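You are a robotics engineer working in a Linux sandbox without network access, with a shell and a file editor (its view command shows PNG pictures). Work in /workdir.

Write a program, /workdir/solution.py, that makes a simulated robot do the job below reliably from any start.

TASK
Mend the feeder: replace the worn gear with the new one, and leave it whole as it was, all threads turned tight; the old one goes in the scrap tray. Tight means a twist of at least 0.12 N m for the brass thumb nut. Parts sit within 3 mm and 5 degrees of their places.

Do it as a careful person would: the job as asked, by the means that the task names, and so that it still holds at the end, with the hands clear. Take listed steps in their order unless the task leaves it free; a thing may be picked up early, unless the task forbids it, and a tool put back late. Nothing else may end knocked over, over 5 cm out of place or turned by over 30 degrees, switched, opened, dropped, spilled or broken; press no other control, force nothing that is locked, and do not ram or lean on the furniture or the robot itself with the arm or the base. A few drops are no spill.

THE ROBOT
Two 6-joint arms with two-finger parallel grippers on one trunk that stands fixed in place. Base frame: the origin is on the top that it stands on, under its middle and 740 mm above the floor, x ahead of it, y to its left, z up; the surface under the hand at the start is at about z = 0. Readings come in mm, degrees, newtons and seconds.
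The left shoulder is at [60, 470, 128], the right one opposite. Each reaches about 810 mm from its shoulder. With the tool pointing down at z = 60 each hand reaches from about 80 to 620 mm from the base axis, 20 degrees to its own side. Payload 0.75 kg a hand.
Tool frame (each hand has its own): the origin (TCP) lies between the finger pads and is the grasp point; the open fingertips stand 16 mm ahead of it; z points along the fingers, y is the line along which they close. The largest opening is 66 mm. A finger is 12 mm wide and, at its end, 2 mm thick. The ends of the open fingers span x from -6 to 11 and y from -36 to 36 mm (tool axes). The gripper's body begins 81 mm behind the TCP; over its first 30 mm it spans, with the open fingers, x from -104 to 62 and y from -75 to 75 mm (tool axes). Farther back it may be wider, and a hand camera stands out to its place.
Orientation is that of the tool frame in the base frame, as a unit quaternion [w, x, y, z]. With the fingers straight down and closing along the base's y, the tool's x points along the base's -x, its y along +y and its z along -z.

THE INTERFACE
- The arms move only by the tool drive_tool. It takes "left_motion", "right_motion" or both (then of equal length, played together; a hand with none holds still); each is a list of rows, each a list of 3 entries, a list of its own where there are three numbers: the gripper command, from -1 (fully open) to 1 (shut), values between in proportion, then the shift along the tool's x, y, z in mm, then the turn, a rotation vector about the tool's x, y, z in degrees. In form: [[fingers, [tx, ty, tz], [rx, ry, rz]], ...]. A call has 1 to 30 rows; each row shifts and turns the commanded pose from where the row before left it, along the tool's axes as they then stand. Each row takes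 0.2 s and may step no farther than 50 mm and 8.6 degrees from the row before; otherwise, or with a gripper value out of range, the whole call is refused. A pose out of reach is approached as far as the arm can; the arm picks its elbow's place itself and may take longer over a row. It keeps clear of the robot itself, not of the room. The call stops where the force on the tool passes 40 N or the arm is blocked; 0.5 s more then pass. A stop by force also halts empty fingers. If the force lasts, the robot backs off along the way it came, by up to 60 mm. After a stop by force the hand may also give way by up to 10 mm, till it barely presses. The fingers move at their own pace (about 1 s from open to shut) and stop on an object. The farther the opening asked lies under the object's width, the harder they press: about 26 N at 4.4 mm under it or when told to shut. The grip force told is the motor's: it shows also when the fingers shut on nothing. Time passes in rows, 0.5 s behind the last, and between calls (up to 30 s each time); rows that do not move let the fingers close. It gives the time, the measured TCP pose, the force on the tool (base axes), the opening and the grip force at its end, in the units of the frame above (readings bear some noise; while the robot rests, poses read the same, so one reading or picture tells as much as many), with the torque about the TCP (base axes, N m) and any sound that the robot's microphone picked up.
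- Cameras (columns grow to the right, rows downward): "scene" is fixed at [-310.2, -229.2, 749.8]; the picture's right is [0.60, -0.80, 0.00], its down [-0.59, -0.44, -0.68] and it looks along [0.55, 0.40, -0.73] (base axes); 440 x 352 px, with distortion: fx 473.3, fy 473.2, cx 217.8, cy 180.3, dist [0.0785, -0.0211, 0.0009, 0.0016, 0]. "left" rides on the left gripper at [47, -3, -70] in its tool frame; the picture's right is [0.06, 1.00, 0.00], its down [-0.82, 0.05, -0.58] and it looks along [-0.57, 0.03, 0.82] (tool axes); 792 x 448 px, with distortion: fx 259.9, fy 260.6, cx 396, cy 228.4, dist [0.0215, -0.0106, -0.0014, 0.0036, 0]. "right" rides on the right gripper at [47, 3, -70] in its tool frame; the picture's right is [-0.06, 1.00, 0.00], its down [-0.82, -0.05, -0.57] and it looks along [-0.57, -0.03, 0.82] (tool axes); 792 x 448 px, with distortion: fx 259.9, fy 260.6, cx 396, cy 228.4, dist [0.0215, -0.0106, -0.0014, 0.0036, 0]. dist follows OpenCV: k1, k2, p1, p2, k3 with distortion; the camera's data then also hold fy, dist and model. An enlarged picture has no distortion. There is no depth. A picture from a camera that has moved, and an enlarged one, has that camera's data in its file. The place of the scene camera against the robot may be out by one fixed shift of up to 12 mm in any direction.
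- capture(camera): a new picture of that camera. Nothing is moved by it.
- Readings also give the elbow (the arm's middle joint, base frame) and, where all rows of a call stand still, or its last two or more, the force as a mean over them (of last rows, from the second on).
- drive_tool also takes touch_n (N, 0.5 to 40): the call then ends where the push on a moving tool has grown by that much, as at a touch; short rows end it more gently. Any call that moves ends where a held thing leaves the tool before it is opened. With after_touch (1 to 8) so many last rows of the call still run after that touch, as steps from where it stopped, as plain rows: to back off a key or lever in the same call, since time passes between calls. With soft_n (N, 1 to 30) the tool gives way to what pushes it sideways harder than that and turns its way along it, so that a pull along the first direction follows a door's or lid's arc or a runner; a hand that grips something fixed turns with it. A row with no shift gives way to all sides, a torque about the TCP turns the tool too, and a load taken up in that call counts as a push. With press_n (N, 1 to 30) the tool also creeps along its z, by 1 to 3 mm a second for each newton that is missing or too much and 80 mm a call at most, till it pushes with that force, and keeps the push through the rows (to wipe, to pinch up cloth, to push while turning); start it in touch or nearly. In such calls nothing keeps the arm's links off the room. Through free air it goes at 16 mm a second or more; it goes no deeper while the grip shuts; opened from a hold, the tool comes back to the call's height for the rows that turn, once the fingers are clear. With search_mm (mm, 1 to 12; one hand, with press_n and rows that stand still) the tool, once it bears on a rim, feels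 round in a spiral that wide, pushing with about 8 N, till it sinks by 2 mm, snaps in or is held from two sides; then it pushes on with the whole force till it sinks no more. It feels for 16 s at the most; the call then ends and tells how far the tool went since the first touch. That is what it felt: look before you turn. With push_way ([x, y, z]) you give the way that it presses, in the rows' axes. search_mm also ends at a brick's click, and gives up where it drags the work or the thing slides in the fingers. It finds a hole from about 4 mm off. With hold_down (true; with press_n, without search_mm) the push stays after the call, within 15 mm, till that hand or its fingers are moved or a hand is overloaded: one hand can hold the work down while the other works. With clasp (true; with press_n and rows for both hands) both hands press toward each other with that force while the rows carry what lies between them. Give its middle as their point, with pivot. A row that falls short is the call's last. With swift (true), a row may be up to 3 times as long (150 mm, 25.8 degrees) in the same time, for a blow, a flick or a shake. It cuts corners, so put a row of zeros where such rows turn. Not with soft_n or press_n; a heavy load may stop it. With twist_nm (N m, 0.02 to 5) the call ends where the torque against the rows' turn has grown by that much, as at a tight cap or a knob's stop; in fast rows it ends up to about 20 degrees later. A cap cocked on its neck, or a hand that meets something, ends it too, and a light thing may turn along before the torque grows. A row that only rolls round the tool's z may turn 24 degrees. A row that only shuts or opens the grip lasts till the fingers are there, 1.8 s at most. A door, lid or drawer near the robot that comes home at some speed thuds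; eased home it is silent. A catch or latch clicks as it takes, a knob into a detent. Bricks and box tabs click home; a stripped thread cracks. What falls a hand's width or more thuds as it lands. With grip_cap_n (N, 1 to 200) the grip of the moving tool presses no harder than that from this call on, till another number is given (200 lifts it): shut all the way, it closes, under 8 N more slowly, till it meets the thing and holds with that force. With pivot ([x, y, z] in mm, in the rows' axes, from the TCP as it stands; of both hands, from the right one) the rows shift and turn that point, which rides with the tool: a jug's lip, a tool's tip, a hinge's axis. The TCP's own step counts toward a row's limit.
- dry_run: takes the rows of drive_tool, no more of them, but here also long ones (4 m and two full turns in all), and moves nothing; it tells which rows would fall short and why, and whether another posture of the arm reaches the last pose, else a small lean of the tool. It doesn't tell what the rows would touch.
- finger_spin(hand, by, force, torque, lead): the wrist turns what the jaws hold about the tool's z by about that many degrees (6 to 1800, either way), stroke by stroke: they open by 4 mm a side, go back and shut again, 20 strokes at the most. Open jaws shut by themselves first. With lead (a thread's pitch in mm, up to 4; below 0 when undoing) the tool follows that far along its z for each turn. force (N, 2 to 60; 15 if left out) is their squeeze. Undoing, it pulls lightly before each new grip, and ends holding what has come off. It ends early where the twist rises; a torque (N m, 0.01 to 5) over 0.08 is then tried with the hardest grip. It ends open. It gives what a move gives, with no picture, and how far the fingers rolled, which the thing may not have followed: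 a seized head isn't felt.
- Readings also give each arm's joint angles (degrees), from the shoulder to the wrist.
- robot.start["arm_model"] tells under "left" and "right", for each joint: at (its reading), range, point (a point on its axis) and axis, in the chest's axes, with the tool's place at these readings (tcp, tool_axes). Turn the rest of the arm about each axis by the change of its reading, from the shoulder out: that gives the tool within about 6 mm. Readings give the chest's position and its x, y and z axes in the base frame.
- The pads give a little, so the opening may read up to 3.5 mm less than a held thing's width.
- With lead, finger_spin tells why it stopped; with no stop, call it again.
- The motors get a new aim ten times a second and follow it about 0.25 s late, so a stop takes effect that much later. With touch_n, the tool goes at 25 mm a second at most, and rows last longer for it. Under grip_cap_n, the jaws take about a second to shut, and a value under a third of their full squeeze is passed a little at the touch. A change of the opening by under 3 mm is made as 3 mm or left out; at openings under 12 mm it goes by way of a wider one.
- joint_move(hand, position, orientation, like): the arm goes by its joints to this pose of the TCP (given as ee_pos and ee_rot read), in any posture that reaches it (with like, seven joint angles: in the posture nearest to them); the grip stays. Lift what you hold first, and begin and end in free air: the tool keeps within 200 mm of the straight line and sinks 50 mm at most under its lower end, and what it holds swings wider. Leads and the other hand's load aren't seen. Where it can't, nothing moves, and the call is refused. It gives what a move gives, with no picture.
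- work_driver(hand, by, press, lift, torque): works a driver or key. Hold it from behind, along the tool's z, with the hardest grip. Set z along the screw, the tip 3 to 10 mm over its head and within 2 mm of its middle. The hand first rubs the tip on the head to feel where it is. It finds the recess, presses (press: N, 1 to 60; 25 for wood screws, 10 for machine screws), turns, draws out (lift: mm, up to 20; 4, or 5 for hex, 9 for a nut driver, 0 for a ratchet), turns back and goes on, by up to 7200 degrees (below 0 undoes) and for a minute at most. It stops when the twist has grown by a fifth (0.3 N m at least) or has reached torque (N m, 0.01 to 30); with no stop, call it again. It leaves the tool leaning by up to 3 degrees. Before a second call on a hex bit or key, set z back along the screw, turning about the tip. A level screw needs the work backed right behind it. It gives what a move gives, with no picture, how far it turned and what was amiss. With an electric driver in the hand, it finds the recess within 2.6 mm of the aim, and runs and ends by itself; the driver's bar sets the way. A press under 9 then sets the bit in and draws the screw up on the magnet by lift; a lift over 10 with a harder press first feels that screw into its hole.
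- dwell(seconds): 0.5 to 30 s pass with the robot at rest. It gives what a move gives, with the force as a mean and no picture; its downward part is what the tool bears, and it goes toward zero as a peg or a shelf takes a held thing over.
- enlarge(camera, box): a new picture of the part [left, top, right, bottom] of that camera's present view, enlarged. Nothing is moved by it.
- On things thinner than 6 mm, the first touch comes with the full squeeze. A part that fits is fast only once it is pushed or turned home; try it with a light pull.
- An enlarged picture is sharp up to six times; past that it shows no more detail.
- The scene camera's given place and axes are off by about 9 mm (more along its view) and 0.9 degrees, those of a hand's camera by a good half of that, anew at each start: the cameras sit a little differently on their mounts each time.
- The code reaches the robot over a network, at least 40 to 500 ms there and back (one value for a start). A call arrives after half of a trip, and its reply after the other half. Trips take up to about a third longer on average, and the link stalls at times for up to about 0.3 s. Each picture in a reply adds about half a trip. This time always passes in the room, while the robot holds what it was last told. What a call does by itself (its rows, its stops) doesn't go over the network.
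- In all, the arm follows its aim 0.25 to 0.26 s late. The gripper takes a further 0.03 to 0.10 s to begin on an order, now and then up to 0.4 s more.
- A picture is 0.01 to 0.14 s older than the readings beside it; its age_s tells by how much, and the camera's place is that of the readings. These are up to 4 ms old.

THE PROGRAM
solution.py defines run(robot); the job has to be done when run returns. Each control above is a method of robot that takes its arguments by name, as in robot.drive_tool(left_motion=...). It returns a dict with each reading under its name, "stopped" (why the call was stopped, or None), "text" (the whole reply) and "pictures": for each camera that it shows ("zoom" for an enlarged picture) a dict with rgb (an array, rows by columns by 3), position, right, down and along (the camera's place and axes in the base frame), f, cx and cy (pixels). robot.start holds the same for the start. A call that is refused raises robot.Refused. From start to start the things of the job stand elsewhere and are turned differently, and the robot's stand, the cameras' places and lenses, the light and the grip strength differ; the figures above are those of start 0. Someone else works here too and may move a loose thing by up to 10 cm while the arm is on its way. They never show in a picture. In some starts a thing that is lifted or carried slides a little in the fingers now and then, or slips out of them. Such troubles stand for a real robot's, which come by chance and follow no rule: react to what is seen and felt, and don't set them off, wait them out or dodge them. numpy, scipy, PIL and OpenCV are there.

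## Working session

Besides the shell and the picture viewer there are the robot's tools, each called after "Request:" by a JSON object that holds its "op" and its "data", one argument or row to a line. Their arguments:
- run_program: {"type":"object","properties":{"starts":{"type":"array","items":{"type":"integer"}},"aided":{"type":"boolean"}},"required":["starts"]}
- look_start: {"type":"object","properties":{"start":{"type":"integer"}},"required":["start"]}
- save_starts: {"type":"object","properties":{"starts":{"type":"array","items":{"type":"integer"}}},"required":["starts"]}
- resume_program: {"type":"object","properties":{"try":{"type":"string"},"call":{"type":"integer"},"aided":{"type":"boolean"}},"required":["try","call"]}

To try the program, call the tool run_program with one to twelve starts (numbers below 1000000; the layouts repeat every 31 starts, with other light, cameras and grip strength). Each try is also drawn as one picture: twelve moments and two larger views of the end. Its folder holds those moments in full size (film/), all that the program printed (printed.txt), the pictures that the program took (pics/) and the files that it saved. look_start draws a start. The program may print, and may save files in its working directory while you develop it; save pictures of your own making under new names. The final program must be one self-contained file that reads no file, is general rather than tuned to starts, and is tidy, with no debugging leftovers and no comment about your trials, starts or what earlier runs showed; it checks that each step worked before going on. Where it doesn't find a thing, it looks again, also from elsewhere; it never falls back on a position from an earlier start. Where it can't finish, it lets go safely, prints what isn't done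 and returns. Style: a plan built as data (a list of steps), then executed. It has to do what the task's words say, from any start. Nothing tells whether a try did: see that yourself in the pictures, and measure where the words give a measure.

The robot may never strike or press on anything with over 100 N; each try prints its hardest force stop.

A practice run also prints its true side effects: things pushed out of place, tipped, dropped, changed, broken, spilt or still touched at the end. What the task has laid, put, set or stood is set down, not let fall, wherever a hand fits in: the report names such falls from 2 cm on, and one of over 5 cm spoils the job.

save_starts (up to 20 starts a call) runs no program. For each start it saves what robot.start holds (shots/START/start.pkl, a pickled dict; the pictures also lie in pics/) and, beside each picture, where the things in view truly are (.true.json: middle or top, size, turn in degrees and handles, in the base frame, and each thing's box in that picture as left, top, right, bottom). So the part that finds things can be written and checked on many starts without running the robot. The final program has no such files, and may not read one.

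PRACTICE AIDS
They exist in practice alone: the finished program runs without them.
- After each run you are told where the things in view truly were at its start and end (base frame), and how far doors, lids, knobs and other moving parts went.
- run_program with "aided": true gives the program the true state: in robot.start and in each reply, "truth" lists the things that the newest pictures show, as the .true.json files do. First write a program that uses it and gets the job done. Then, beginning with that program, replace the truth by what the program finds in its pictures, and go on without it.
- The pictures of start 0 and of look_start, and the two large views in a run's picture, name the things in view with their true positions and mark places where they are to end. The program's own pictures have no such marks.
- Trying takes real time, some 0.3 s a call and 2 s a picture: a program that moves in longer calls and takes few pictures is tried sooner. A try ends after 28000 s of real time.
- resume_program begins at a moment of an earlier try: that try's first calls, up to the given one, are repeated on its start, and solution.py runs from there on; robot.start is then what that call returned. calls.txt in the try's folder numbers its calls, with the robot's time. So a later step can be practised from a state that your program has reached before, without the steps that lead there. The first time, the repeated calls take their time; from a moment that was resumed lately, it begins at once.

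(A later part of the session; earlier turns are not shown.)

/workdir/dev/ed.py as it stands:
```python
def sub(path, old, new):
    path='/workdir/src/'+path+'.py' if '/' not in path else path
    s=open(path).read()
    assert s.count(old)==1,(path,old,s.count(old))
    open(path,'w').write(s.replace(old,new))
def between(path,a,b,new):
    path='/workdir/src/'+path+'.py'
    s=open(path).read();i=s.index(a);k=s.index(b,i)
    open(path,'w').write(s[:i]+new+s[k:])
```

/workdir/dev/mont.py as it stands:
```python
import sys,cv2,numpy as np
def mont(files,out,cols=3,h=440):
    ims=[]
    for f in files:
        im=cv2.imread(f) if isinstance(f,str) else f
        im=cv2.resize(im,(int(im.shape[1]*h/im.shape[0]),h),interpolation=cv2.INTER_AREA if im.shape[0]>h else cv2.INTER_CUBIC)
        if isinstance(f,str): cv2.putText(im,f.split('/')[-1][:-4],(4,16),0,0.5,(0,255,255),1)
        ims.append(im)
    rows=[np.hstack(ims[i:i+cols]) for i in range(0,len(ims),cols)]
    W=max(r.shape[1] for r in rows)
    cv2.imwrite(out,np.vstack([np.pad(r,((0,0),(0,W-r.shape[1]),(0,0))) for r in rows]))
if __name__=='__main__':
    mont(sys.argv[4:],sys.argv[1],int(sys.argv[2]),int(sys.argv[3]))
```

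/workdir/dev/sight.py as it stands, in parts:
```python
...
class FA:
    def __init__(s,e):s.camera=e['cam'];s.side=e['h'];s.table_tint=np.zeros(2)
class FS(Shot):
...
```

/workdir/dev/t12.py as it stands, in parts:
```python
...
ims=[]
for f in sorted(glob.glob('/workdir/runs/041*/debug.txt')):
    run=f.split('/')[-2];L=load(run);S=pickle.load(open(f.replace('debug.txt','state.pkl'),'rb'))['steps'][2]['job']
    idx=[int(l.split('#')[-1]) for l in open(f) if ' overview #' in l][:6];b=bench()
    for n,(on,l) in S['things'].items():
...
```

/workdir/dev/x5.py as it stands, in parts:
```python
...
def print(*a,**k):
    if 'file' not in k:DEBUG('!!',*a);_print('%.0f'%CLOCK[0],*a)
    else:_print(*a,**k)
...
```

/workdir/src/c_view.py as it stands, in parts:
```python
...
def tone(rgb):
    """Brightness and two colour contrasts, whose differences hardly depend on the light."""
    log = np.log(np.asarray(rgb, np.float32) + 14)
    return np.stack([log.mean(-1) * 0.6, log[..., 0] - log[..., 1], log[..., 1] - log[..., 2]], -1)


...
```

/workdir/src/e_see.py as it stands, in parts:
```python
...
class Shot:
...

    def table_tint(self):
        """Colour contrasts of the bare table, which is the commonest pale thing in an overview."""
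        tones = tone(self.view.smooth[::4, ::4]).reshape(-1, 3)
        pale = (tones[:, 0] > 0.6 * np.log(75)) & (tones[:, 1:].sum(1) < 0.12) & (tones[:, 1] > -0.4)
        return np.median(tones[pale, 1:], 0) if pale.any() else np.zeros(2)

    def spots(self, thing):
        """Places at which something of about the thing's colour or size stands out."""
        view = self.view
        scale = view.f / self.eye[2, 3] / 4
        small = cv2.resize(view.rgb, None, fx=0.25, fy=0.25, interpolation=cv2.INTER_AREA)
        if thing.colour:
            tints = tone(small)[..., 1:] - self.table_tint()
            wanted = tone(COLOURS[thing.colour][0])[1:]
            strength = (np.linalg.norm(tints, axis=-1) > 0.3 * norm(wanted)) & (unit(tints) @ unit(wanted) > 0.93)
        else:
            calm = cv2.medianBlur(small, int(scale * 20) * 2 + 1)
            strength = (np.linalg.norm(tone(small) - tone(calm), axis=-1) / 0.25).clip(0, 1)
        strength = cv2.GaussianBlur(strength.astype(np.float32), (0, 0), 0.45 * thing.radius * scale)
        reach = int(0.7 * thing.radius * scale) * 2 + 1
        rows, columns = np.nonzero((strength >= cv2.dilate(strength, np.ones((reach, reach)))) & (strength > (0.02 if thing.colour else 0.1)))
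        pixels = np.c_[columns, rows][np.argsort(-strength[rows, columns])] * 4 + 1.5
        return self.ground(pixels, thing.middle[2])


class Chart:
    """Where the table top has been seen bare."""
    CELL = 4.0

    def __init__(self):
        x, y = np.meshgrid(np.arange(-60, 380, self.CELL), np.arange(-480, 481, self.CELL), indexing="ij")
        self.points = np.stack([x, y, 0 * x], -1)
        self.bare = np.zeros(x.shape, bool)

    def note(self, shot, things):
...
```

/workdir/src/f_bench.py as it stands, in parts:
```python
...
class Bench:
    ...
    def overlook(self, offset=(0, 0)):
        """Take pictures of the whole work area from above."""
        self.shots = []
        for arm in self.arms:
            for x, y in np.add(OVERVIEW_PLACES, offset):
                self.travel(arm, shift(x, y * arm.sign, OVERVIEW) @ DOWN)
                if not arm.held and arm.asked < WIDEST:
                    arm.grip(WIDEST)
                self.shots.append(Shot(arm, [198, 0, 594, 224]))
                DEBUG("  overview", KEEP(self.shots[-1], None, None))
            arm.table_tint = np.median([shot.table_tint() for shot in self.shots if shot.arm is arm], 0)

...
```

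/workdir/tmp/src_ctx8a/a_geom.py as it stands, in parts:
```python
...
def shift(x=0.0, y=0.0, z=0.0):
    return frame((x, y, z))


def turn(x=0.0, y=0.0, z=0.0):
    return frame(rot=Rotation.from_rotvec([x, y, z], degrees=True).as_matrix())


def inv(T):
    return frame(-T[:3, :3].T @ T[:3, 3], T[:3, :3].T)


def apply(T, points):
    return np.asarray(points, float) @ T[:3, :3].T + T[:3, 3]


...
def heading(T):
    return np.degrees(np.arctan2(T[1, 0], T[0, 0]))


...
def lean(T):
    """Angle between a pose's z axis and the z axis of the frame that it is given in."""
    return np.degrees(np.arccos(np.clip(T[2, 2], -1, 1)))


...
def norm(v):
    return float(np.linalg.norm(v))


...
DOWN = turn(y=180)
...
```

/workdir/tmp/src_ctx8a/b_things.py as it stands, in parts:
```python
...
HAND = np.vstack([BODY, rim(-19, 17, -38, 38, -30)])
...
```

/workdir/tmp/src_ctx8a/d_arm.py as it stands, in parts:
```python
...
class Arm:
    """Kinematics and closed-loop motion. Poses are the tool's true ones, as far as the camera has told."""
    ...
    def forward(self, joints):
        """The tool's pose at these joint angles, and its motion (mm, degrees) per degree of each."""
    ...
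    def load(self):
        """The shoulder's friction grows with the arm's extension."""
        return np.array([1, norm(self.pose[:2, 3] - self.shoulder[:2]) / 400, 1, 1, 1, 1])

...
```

View /workdir/tmp/m.png

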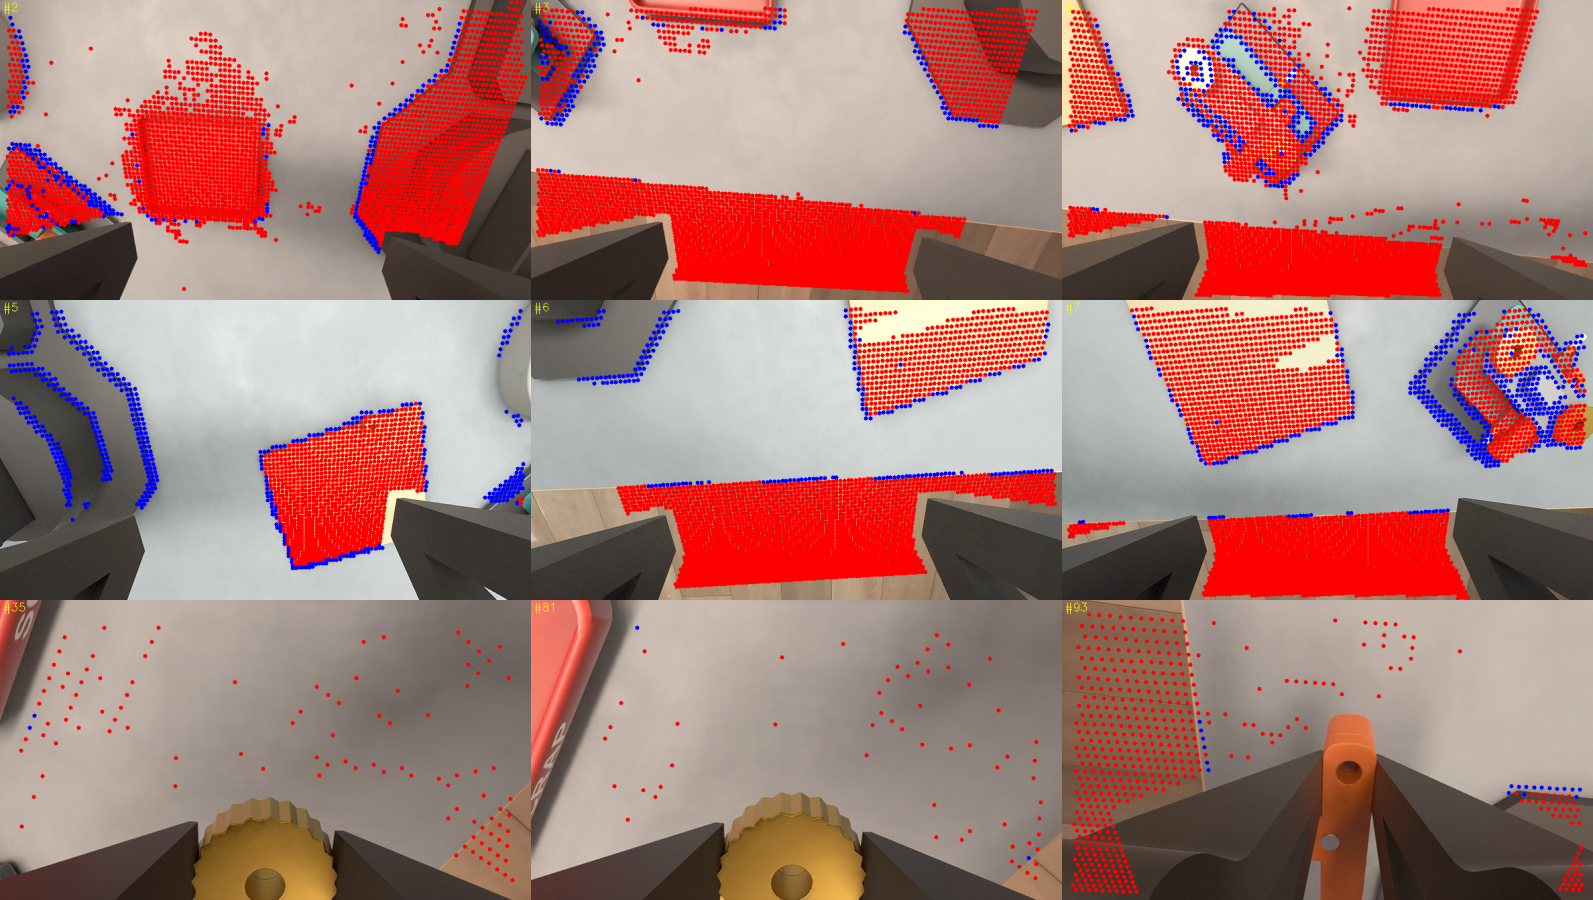

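```bash
cd /workdir; PYTHONPATH=dev python3 - <<'E'
from ed import *
between('e_see','    def table_tint(self):','    def spots(','')
sub('e_see','''class Chart:
''','''def commonest_tint(shots):
    """The colour contrasts that most of these pictures' brighter parts have."""
    tones = np.vstack([tone(shot.view.smooth[::4, ::4]).reshape(-1, 3) for shot in shots])
    bins = np.linspace(-0.4, 0.4, 41)
    counts = np.histogram2d(*tones[tones[:, 0] > np.percentile(tones[:, 0], 25), 1:].T, [bins, bins])[0]
    return bins[list(np.unravel_index(cv2.GaussianBlur(counts, (0, 0), 1.5).argmax(), counts.shape))] + 0.01


class Chart:
''')
sub('f_bench','''np.median([shot.table_tint() for shot in self.shots if shot.arm is arm], 0)''','''commonest_tint([shot for shot in self.shots if shot.arm is arm])''')
E
cd dev; cat > t13.py <<'E'
from sight import *
for f in sorted(glob.glob('/workdir/runs/0[234][01895]_*/debug.txt')):
    run=f.split('/')[-2]
    if run[:3] not in('028','029','030','031','035','041'):continue
    try:L=load(run);S=pickle.load(open(f.replace('debug.txt','state.pkl'),'rb'))['steps'][2]['job']
    except Exception:continue
    idx=[int(l.split('#')[-1]) for l in open(f) if ' overview #' in l][:6]
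    out=[]
    for k in (0,1):
        t=commonest_tint([FS(L[i]) for i in idx[3*k:3*k+3]]);out.append((t,S['arms'][k]['table_tint']))
    print(run,*[str(a)+str(b)+(' <<<' if norm(a-b)>0.04 else '') for a,b in out])
E
python3 t13.py
```

```text
028_start36 [-0.01 -0.01][-0.   -0.01] [0.01 0.01][0.01 0.01]
028_start39 [0.01 0.03][0.01 0.02] [0.03 0.03][0.02 0.03]
029_start37 [0.01 0.01][ 0. -0.] [-0.05 -0.03][-0.05 -0.03]
029_start42 [-0.01  0.01][-0.01  0.02] [-0.01  0.01][-0.01  0.  ]
029_start49 [-0.07 -0.03][-0.06 -0.03] [0.01 0.01][0.01 0.01]
029_start60 [-0.03  0.01][-0.03  0.01] [0.01 0.01][0.01 0.02]
029_start61 [0.01 0.03][0.   0.03] [0.01 0.05][0.01 0.04]
030_start40 [-0.05 -0.01][-0.05 -0.01] [-0.05 -0.05][-0.05 -0.04]
030_start46 [-0.01 -0.03][-0.02 -0.03] [-0.01  0.01][-0.01  0.  ]
030_start47 [-0.05  0.01][-0.04  0.  ] [0.01 0.03][0.   0.03]
030_start48 [-0.01  0.01][-0.    0.01] [-0.03  0.01][-0.03  0.  ]
030_start50 [-0.03  0.01][-0.02  0.01] [ 0.01 -0.01][ 0.02 -0.01]
030_start51 [-0.01  0.05][-0.02  0.05] [-0.03  0.01][-0.03  0.01]
031_start38 [-0.07 -0.07][-0.06 -0.06] [-0.03 -0.03][-0.03 -0.04]
031_start41 [-0.03 -0.03][-0.02 -0.04] [ 0.05 -0.03][ 0.06 -0.02]
031_start44 [-0.05  0.01][-0.04  0.  ] [-0.03  0.01][-0.03  0.01]
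031_start45 [-0.05  0.01][-0.05 -0.01] [-0.05 -0.01][-0.05 -0.01]
031_start52 [0.01 0.03][0.01 0.02] [-0.01  0.01][-0.    0.02]
031_start53 [-0.01 -0.03][-0.01 -0.04] [-0.01 -0.03][-0.   -0.04]
031_start55 [-0.05  0.01][-0.05  0.01] [-0.03  0.03][-0.02  0.03]
031_start56 [0.03 0.01][0.02 0.  ] [-0.01 -0.03][ 0.   -0.03]
031_start57 [-0.05 -0.01][-0.04 -0.01] [-0.05  0.01][-0.05 -0.  ]
031_start89 [-0.03 -0.01][-0.02 -0.  ] [0.01 0.01][0.01 0.01]
035_start0 [0.01 0.03][0.01 0.04] [-0.05  0.01][-0.05  0.  ]
035_start1 [-0.07 -0.07][-0.06 -0.06] [-0.09 -0.09][-0.09 -0.08]
035_start2 [-0.09 -0.01][-0.08 -0.02] [-0.03 -0.01][-0.03 -0.01]
035_start3 [0.03 0.03][0.03 0.03] [-0.01  0.01][-0.    0.02]
035_start4 [-0.03  0.01][-0.03  0.  ] [-0.03  0.01][-0.03  0.  ]
035_start5 [-0.01  0.01][-0.01  0.01] [-0.03 -0.01][-0.03 -0.01]
041_start54 [-0.01  0.03][-0.01  0.04] [0.03 0.05][0.03 0.06]
041_start59 [-0.05  0.01][-0.06  0.01] [-0.01  0.03][-0.01  0.04]
041_start62 [-0.09 -0.01][-0.08 -0.02] [-0.03  0.01][-0.03 -0.  ]
041_start63 [-0.05 -0.03][-0.06 -0.02] [0.03 0.05][0.04 0.06]
041_start64 [-0.05 -0.03][-0.04 -0.04] [-0.07 -0.03][-0.07 -0.03]
041_start65 [-0.03 -0.01][-0.03 -0.01] [0.01 0.01][0.01 0.01]
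041_start66 [-0.03 -0.05][-0.02 -0.04] [-0.07 -0.09][-0.06 -0.1 ]
041_start67 [-0.01 -0.01][-0.01 -0.01] [-0.01  0.01][0.   0.01]
041_start68 [-0.03 -0.01][-0.02 -0.01] [-0.03 -0.01][-0.03 -0.01]
041_start69 [0.03 0.01][0.04 0.01] [0.01 0.01][0.01 0.  ]
041_start70 [0.01 0.05][-0.    0.04] [0.01 0.03][0.02 0.03]
041_start71 [0.09 0.07][-0.1   0.09] <<< [-0.03  0.01][-0.03  0.01]
```

```bash
cd /workdir; grep -E "==|place|room|!!|grip cost|down|STOP|TEXT" runs/041_start67/debug.txt | cut -c1-150 | head -60; head -30 runs/041_start67/trace.txt | cut -c1-230
```

```text
2 == step 0 calibrate () call 1
36 == step 1 survey () call 21
114 == step 2 unscrew ('first nut',) call 51
222 == step 3 set_aside ('first nut',) call 120
222   place first nut 6.88 [ 228. -132.] 60.00
230   room 26.36 #35
237   down first nut [ 227.57 -135.39    0.18] 0.39
243 == step 4 unscrew ('second nut',) call 133
371 == step 5 set_aside ('second nut',) call 214
371   place second nut 11.41 [204. 144.] 180.00
382   room 4.00 #62
388   down second nut [202.41 145.19   0.43] 0.78
394 == step 6 set_aside ('cover',) call 227
394   grip cost 1.33 slant 0.02 rest 0 to False room 3.40
414   place cover 14.12 [216. 336.] -60.00
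418   room 26.36 #68
425   down cover [211.79 337.84  -0.03] 0.47
430 == step 7 set_aside ('lever',) call 253
430   grip cost 5.30 slant 0.00 rest 0 to False room 2.90
453   place lever 9.15 [ 300. -144.] -30.00
457   room 24.00 #74
464   down lever [ 282.48 -166.37   -0.81] 0.11
469 == step 8 scrap ('worn gear',) call 280
469   grip cost 2.63 slant 0.02 rest 0 to False room 3.70
500   down worn gear [ 133.37 -184.35    3.4 ] 0.41
506 == step 9 fit ('new gear',) call 309
506   grip cost 0.02 slant 0.00 rest 0 to False room 79.17
558 == step 10 fit ('lever',) call 350
558   grip cost 105.31 slant 16.00 rest 0 to 0.00 room 29.77
583   place lever 10.42 [ 252. -204.] -30.00
587   room 5.60 #97
594   down lever [ 251.85 -207.9    -0.31] 0.55
606   grip cost 27.00 slant 0.00 rest 0 to False room 25.44
666 == step 11 fit ('cover',) call 433
666   grip cost 1.60 slant 0.00 rest 0 to False room 131.37
729 == step 12 start_nut ('first nut',) call 485
729   grip cost 0.15 slant 0.00 rest 0 to False room 20.87
800 == step 13 screw_down ('first nut',) call 536
890     TEXT stopped in row 15 (right hand): the torque grew by the amount asked; the commanded pose is now the measured one
890     STOPPED stopped in row 15 (right hand): the torque grew by the amount asked; the commanded pose is now the measured one [169.56 -11.86 112.  ]
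904 == step 14 start_nut ('second nut',) call 597
904   grip cost 13.95 slant 0.00 rest 0 to False room 36.98
977 == step 15 screw_down ('second nut',) call 649
1104     TEXT stopped in row 6 (left hand): the torque grew by the amount asked; the commanded pose is now the measured one
1104     STOPPED stopped in row 6 (left hand): the torque grew by the amount asked; the commanded pose is now the measured one [130.93  44.18 111.8 ]
1119 == step 16 straighten ('cover',) call 739
1120 == step 17 withdraw () call 740
1126 !! mended
2 t3.0 l n3 g-1.00 [-1.6, -2.2, -66.8, 3.6, -2.7, -0.0] p[341.3, 89.3, 298.7] q[53.5, 26.9, 37.6, 0.1, 111.6, 53.1] F[-8.7, 11.6, -8.9] T[-0.24, -0.09, -0.02] w66.0/0 
3 t6.1 l n12 g-1.00 [145.5, 312.1, -18.1, -3.0, 1.9, -0.3] p[197.9, 400.3, 300.2] q[26.4, -37.0, 108.3, 0.4, 107.9, 26.7] F[3.5, -1.6, 2.7] T[-0.11, -0.22, 0.01] w66.0/0 
4 t7.1 r n1 g-1.00 [-1.2, 1.4, -8.1, 0.2, 0.2, 0.0] p[300.0, -186.7, 297.3] q[49.7, 4.6, 70.9, 0.1, 105.3, 49.4] F[-4.3, -7.3, -6.6] T[0.19, -0.13, 0.04] w66.0/0 
5 t9.4 r n8 g-1.00 [104.8, -216.1, -2.6, -0.8, -0.8, 0.2] p[199.2, -401.8, 303.3] q[26.0, -36.6, 107.4, 0.2, 108.6, 26.1] F[3.1, 1.6, 3.3] T[0.03, -0.22, -0.04] w66.0/0 
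6 t12.4 l n11 g-1.00 [46.8, -231.6, -2.5, -0.4, -0.1, 0.1] p[149.0, 173.5, 301.6] q[73.7, -7.8, 84.6, -0.6, 103.4, 73.5] F[-1.7, 6.4, -5.1] T[0.04, 0.13, -0.05] w66.0/0 
8 t14.5 l n4 g-1.00 [8.6, -8.1, 0.7, -1.0, 1.8, -0.1] p[140.1, 165.8, 300.0] q[74.9, -6.1, 83.2, 0.5, 104.4, 75.1] F[-1.6, 6.9, -5.2] T[-0.14, -0.13, -0.01] w66.0/0 
9 t16.0 l n4 g-1.00 [-17.1, 16.5, -1.4, 2.0, -3.6, 0.3] p[156.9, 178.2, 301.6] q[73.1, -9.0, 86.0, -2.3, 102.1, 72.1] F[3.3, -8.4, 5.3] T[0.25, 0.18, 0.0] w66.0/0 
10 t17.6 l n4 g-1.00 [17.1, -16.5, 1.2, -2.0, 3.6, -0.3] p[141.9, 166.7, 299.6] q[74.7, -6.1, 83.3, 0.2, 104.5, 75.1] F[-0.8, 7.3, -5.8] T[-0.26, -0.19, 0.02] w66.0/0 
11 t19.1 l n4 g-1.00 [-17.1, 16.5, -1.4, 2.0, -3.6, 0.3] p[157.6, 178.9, 300.3] q[72.7, -9.0, 86.3, -2.1, 102.0, 71.9] F[1.3, -7.9, 6.7] T[0.24, 0.2, 0.02] w66.0/0 
12 t20.7 l n4 g-1.00 [17.1, -16.5, 1.2, -2.0, 3.6, -0.3] p[142.5, 166.6, 299.4] q[74.6, -6.2, 83.4, 0.3, 104.2, 74.5] F[-1.4, 7.3, -6.7] T[-0.25, -0.21, 0.02] w66.0/0 
13 t23.6 l n11 g-1.00 [-57.4, 238.3, -0.8, 1.6, -0.9, -0.3] p[198.8, 403.1, 301.0] q[25.0, -36.4, 107.8, 0.6, 108.6, 25.5] F[3.8, -2.8, 2.9] T[0.0, -0.29, 0.06] w66.0/0 
14 t26.8 r n11 g-1.00 [48.9, 233.5, 0.5, 0.1, 0.0, -0.1] p[148.6, -167.3, 300.5] q[73.9, -6.7, 83.8, -0.3, 103.3, 73.8] F[-0.9, -5.2, -4.8] T[-0.04, 0.09, 0.04] w66.0/0 
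16 t28.8 r n4 g-1.00 [8.7, 8.0, 0.8, 1.1, 1.8, 0.1] p[140.1, -160.1, 299.7] q[75.0, -5.1, 82.1, 0.8, 104.4, 75.1] F[-1.8, -7.4, -7.0] T[0.23, -0.14, -0.02] w66.0/0 
17 t30.3 r n4 g-1.00 [-17.2, -16.4, -1.6, -2.1, -3.6, -0.3] p[155.7, -173.3, 299.7] q[73.2, -8.4, 85.7, -1.6, 101.6, 72.4] F[1.9, 7.7, 6.5] T[-0.21, 0.14, -0.01] w66.0/0 
18 t31.8 r n4 g-1.00 [17.2, 16.4, 1.4, 2.1, 3.6, 0.3] p[139.8, -161.5, 298.2] q[75.0, -5.4, 82.7, 0.9, 104.1, 75.0] F[-2.4, -8.0, -5.5] T[0.22, -0.15, 0.0] w66.0/0 
19 t33.4 r n4 g-1.00 [-17.2, -16.4, -1.6, -2.1, -3.6, -0.3] p[154.4, -172.9, 299.0] q[73.5, -8.4, 85.9, -1.8, 101.5, 72.7] F[2.3, 8.1, 4.0] T[-0.02, 0.07, 0.02] w66.0/0 
20 t34.9 r n4 g-1.00 [17.2, 16.4, 1.4, 2.1, 3.6, 0.3] p[138.9, -161.9, 299.4] q[75.2, -5.4, 82.6, 0.7, 104.4, 75.2] F[-0.7, -7.7, -6.7] T[0.2, -0.14, -0.03] w66.0/0 
22 t39.3 r n12 g-1.00 [-58.2, -241.7, -1.3, -1.5, -1.7, 0.0] p[197.1, -400.3, 298.8] q[26.2, -36.9, 108.5, 0.6, 108.0, 26.4] F[2.6, 1.9, 4.5] T[-0.12, 0.1, -0.05] w66.0/0 
23 t42.3 l n11 g-1.00 [173.3, -155.2, -2.4, 0.4, -0.6, 0.4] p[25.0, 250.4, 299.8] q[99.9, -24.2, 100.0, -1.0, 104.1, 99.6] F[1.5, 5.5, -4.4] T[0.32, 0.01, -0.06] w66.0/0 
25 t45.2 l n9 g-1.00 [-168.9, 41.2, -2.3, 0.4, 0.5, -0.1] p[189.0, 289.9, 302.7] q[54.0, -24.4, 99.6, 0.5, 104.4, 54.3] F[-2.9, 3.6, -4.8] T[0.32, 0.11, 0.04] w66.0/0 
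27 t48.4 l n10 g-1.00 [38.9, -189.6, 5.0, -0.9, 0.0, 0.2] p[153.9, 98.6, 300.2] q[75.8, 6.8, 67.5, 0.0, 105.8, 75.4] F[-2.6, 9.6, -7.3] T[-0.31, -0.01, -0.04] w66.0/0 
29 t52.1 l n13 g-1.00 [-43.8, 303.5, -3.4, 0.4, 0.1, -0.4] p[200.6, 400.8, 302.2] q[25.3, -36.1, 107.4, 0.8, 108.3, 25.9] F[3.3, -2.6, 4.5] T[-0.01, -0.26, 0.05] w66.0/0 
30 t55.1 r n11 g-1.00 [166.6, 152.5, -2.2, 0.3, -0.3, 0.2] p[32.9, -251.4, 299.1] q[97.6, -24.3, 100.3, -0.7, 104.5, 97.5] F[1.1, -4.4, -5.3] T[-0.26, 0.05, 0.05] w66.0/0 
32 t58.0 r n9 g-1.00 [-160.1, -39.0, -2.0, -0.6, 0.3, -0.3] p[191.7, -291.9, 299.2] q[53.2, -24.6, 100.4, 0.4, 103.8, 53.1] F[-2.3, -2.2, -4.0] T[-0.16, 0.23, 0.01] w66.0/0 
34 t61.0 r n10 g-1.00 [44.9, 191.8, 2.1, 0.5, -0.0, 0.2] p[145.2, -99.7, 300.6] q[77.2, 6.0, 68.6, -0.3, 105.3, 77.1] F[-1.7, -9.5, -7.7] T[0.23, 0.03, 0.02] w66.0/0 
36 t71.2 r n13 g-1.00 [-52.5, -304.1, -4.9, -0.4, -0.1, -0.0] p[198.4, -398.9, 302.6] q[25.9, -36.5, 107.4, 1.0, 108.4, 26.4] F[3.6, 1.5, 5.6] T[0.08, -0.01, 0.05] w66.0/0 
37 t75.2 l n16 g-1.00 [-154.2, -323.7, 111.9, -0.3, -0.4, 60.6] p[189.0, 29.2, 192.4] q[73.9, 20.2, 69.2, -0.5, 90.7, 13.9] F[-3.5, 11.2, -4.7] T[-0.28, -0.19, 0.01] w66.0/0 
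39 t79.3 l n8 g-1.00 [-7.6, -30.2, 23.0, -5.8, 0.1, 30.4] p[164.2, 12.0, 169.1] q[79.7, 23.8, 68.3, -6.0, 89.7, -10.8] F[-0.5, -2.1, 4.0] T[0.2, -0.03, 0.05] w66.0/0 
41 t84.4 l n17 g-1.00 [249.4, 281.1, -116.7, -0.7, 2.6, -92.1] p[205.9, 417.0, 299.9] q[25.8, -36.6, 108.2, -4.8, 108.2, 25.6] F[1.1, -0.7, -4.9] T[-0.08, -0.31, -0.01] w66.0/0 
42 t88.6 r n17 g-1.00 [-215.5, 322.1, 124.2, 0.7, -0.7, -90.5] p[146.6, 21.3, 174.4] q[80.4, 29.5, 57.8, -1.0, 92.9, -9.9] F[-1.9, -14.5, -4.7] T[0.25, 0.05, 0.0] w66.0/0 
```

View /workdir/runs/041_start67/film.png

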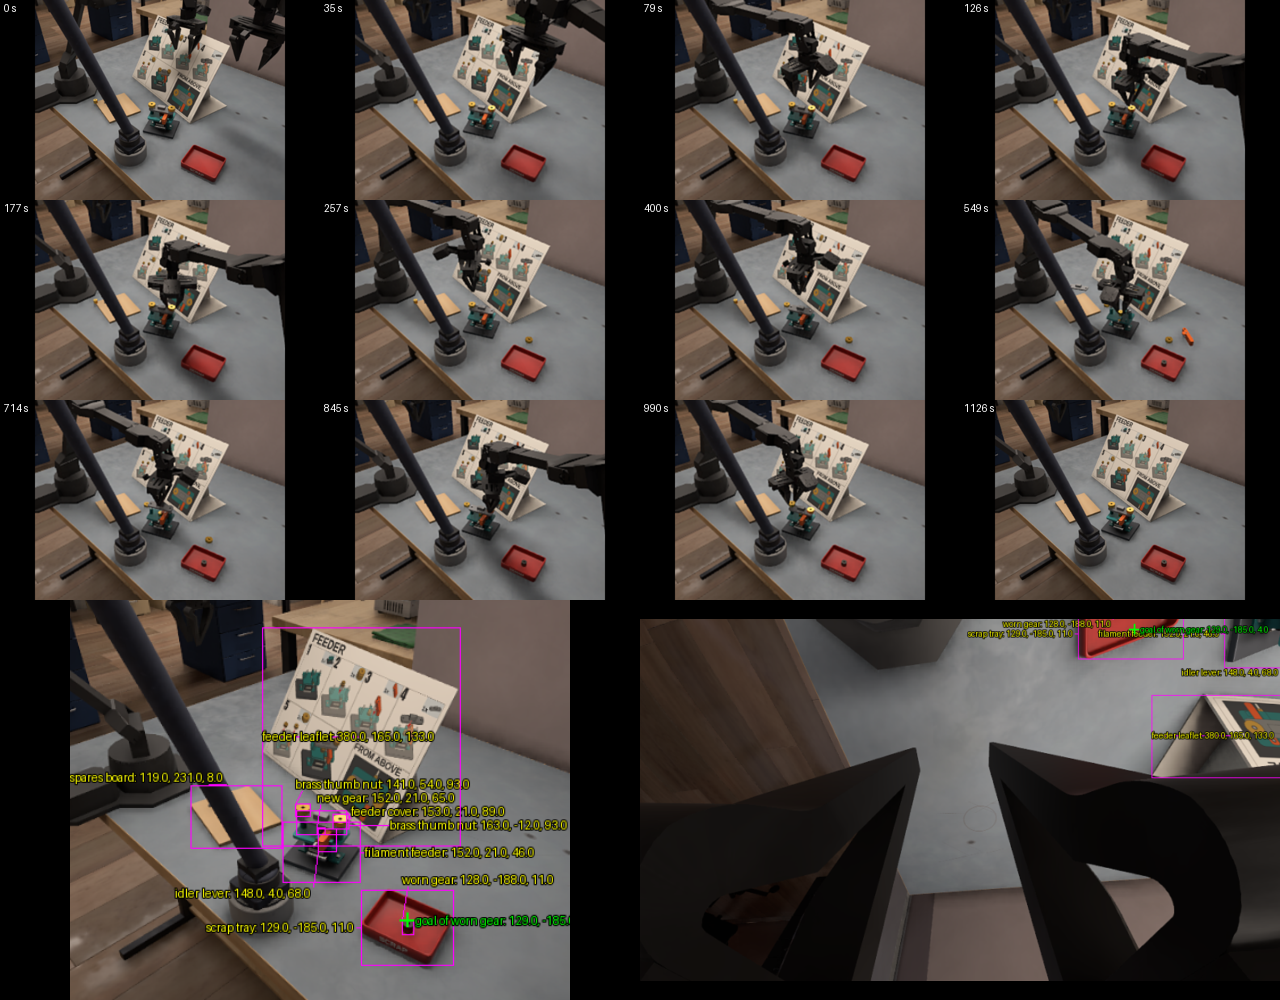

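```bash
cd /workdir; ls runs/041_start67/film; cat > dev/an27.py <<'E'
from lib import *
import re
run=sys.argv[1];cx,cy,yaw=map(float,sys.argv[2:5])
fs=sorted(glob.glob(f'/workdir/runs/{run}/film/*.png'))
S=pickle.load(open(f'/workdir/runs/{run}/state.pkl','rb'))
class R:start=S['start']
arms=[Arm(R,s) for s in('left','right')]
Lf=inv(shift(cx,cy,0)@turn(z=yaw))
def dist(p):
    q=apply(Lf,p);d=np.maximum.reduce([np.abs(q[:,0])-190,(np.abs(q[:,1])-95+0.36*q[:,2])*0.94,q[:,2]-266]);return d.min(),p[d.argmin()]
prev={}
for l in open(f'/workdir/runs/{run}/trace.txt'):
    w=l.split();k=w[2]=='r';a=arms[k];q=np.array(eval(re.search(r'q(\[.*?\])',l)[1]))
    t=float(w[1][1:]);i=max([j for j in S['steps'] if S['steps'][j]['clock']<=t] or [0]);b=S['steps'][i]['job']['arms'][k]['bias']
    T=a.forward(q+b)[0];d,p=dist(apply(T,HAND))
    if d<25:print(w[0],w[1],w[2],round(d),p.round(),T[:3,3].round(),round(heading(T)),round(lean(T@DOWN)))
E
cd dev; python3 an27.py 041_start67 375 157 -100 | head -40
python3 - <<'E'
import cv2,glob,numpy as np
fs=sorted(glob.glob('/workdir/runs/041_start67/film/*.png'))
a=cv2.imread(fs[0]);ims=[]
for f in fs[:12]:
    b=cv2.imread(f)
    if b.shape==a.shape:ims.append(np.clip(cv2.absdiff(cv2.imread(fs[11]),b).astype(int)*3,0,255).astype(np.uint8))
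cv2.imwrite('/workdir/tmp/m.png',np.vstack([np.hstack(ims[i:i+4]) for i in (0,4,8)]))
E
```

```text
00_0s.png
01_35s.png
02_79s.png
03_126s.png
04_177s.png
05_257s.png
06_400s.png
07_549s.png
08_714s.png
09_845s.png
10_990s.png
11_1126s.png
124 t232.8 r 19 [270. -37. 118.] [ 229. -133.   37.] -120 0
125 t234.0 r 20 [270. -38. 113.] [ 229. -133.   31.] -120 1
126 t235.0 r 21 [269. -39. 110.] [ 228. -134.   28.] -120 1
127 t236.0 r 22 [269. -40. 105.] [ 228. -135.   23.] -120 1
128 t236.9 r 22 [269. -40. 104.] [ 228. -135.   22.] -120 0
129 t238.1 r 22 [269. -40. 104.] [ 228. -135.   22.] -120 0
130 t239.2 r 22 [269. -40. 104.] [ 228. -135.   22.] -120 0
131 t240.9 r 22 [270. -40. 124.] [ 228. -136.   42.] -120 0
268 t457.0 r 15 [328. -43. 186.] [ 299. -146.  105.] -119 0
271 t459.8 r 13 [333. -41. 123.] [ 303. -144.   43.] -120 0
272 t460.9 r 15 [333. -43. 117.] [ 302. -146.   36.] -120 0
273 t461.8 r 14 [332. -43. 111.] [ 301. -146.   31.] -120 0
274 t462.8 r 14 [332. -43. 109.] [ 301. -146.   29.] -120 1
275 t463.7 r 14 [333. -43. 109.] [ 302. -146.   29.] -120 0
276 t464.8 r 14 [332. -43. 109.] [ 301. -146.   29.] -120 1
277 t465.9 r 14 [332. -42. 109.] [ 301. -145.   29.] -120 0
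278 t467.7 r 13 [332. -41. 125.] [ 300. -145.   46.] -120 1
281 t470.4 r 12 [333. -40. 127.] [ 301. -143.   47.] -120 1
490 t741.2 r 20 [270. -38. 126.] [ 229. -135.   45.] -120 0
492 t742.9 r 23 [270. -40. 122.] [ 228. -136.   40.] -120 0
493 t744.0 r 22 [269. -39. 122.] [ 227. -135.   40.] -120 1
494 t745.8 r 21 [269. -38. 104.] [ 227. -134.   23.] -120 0
495 t747.2 r 20 [269. -38. 104.] [ 227. -134.   23.] -120 0
496 t748.3 r 21 [268. -39. 107.] [ 227. -135.   26.] -120 0
497 t749.6 r 22 [268. -39. 126.] [ 227. -135.   45.] -120 0
```

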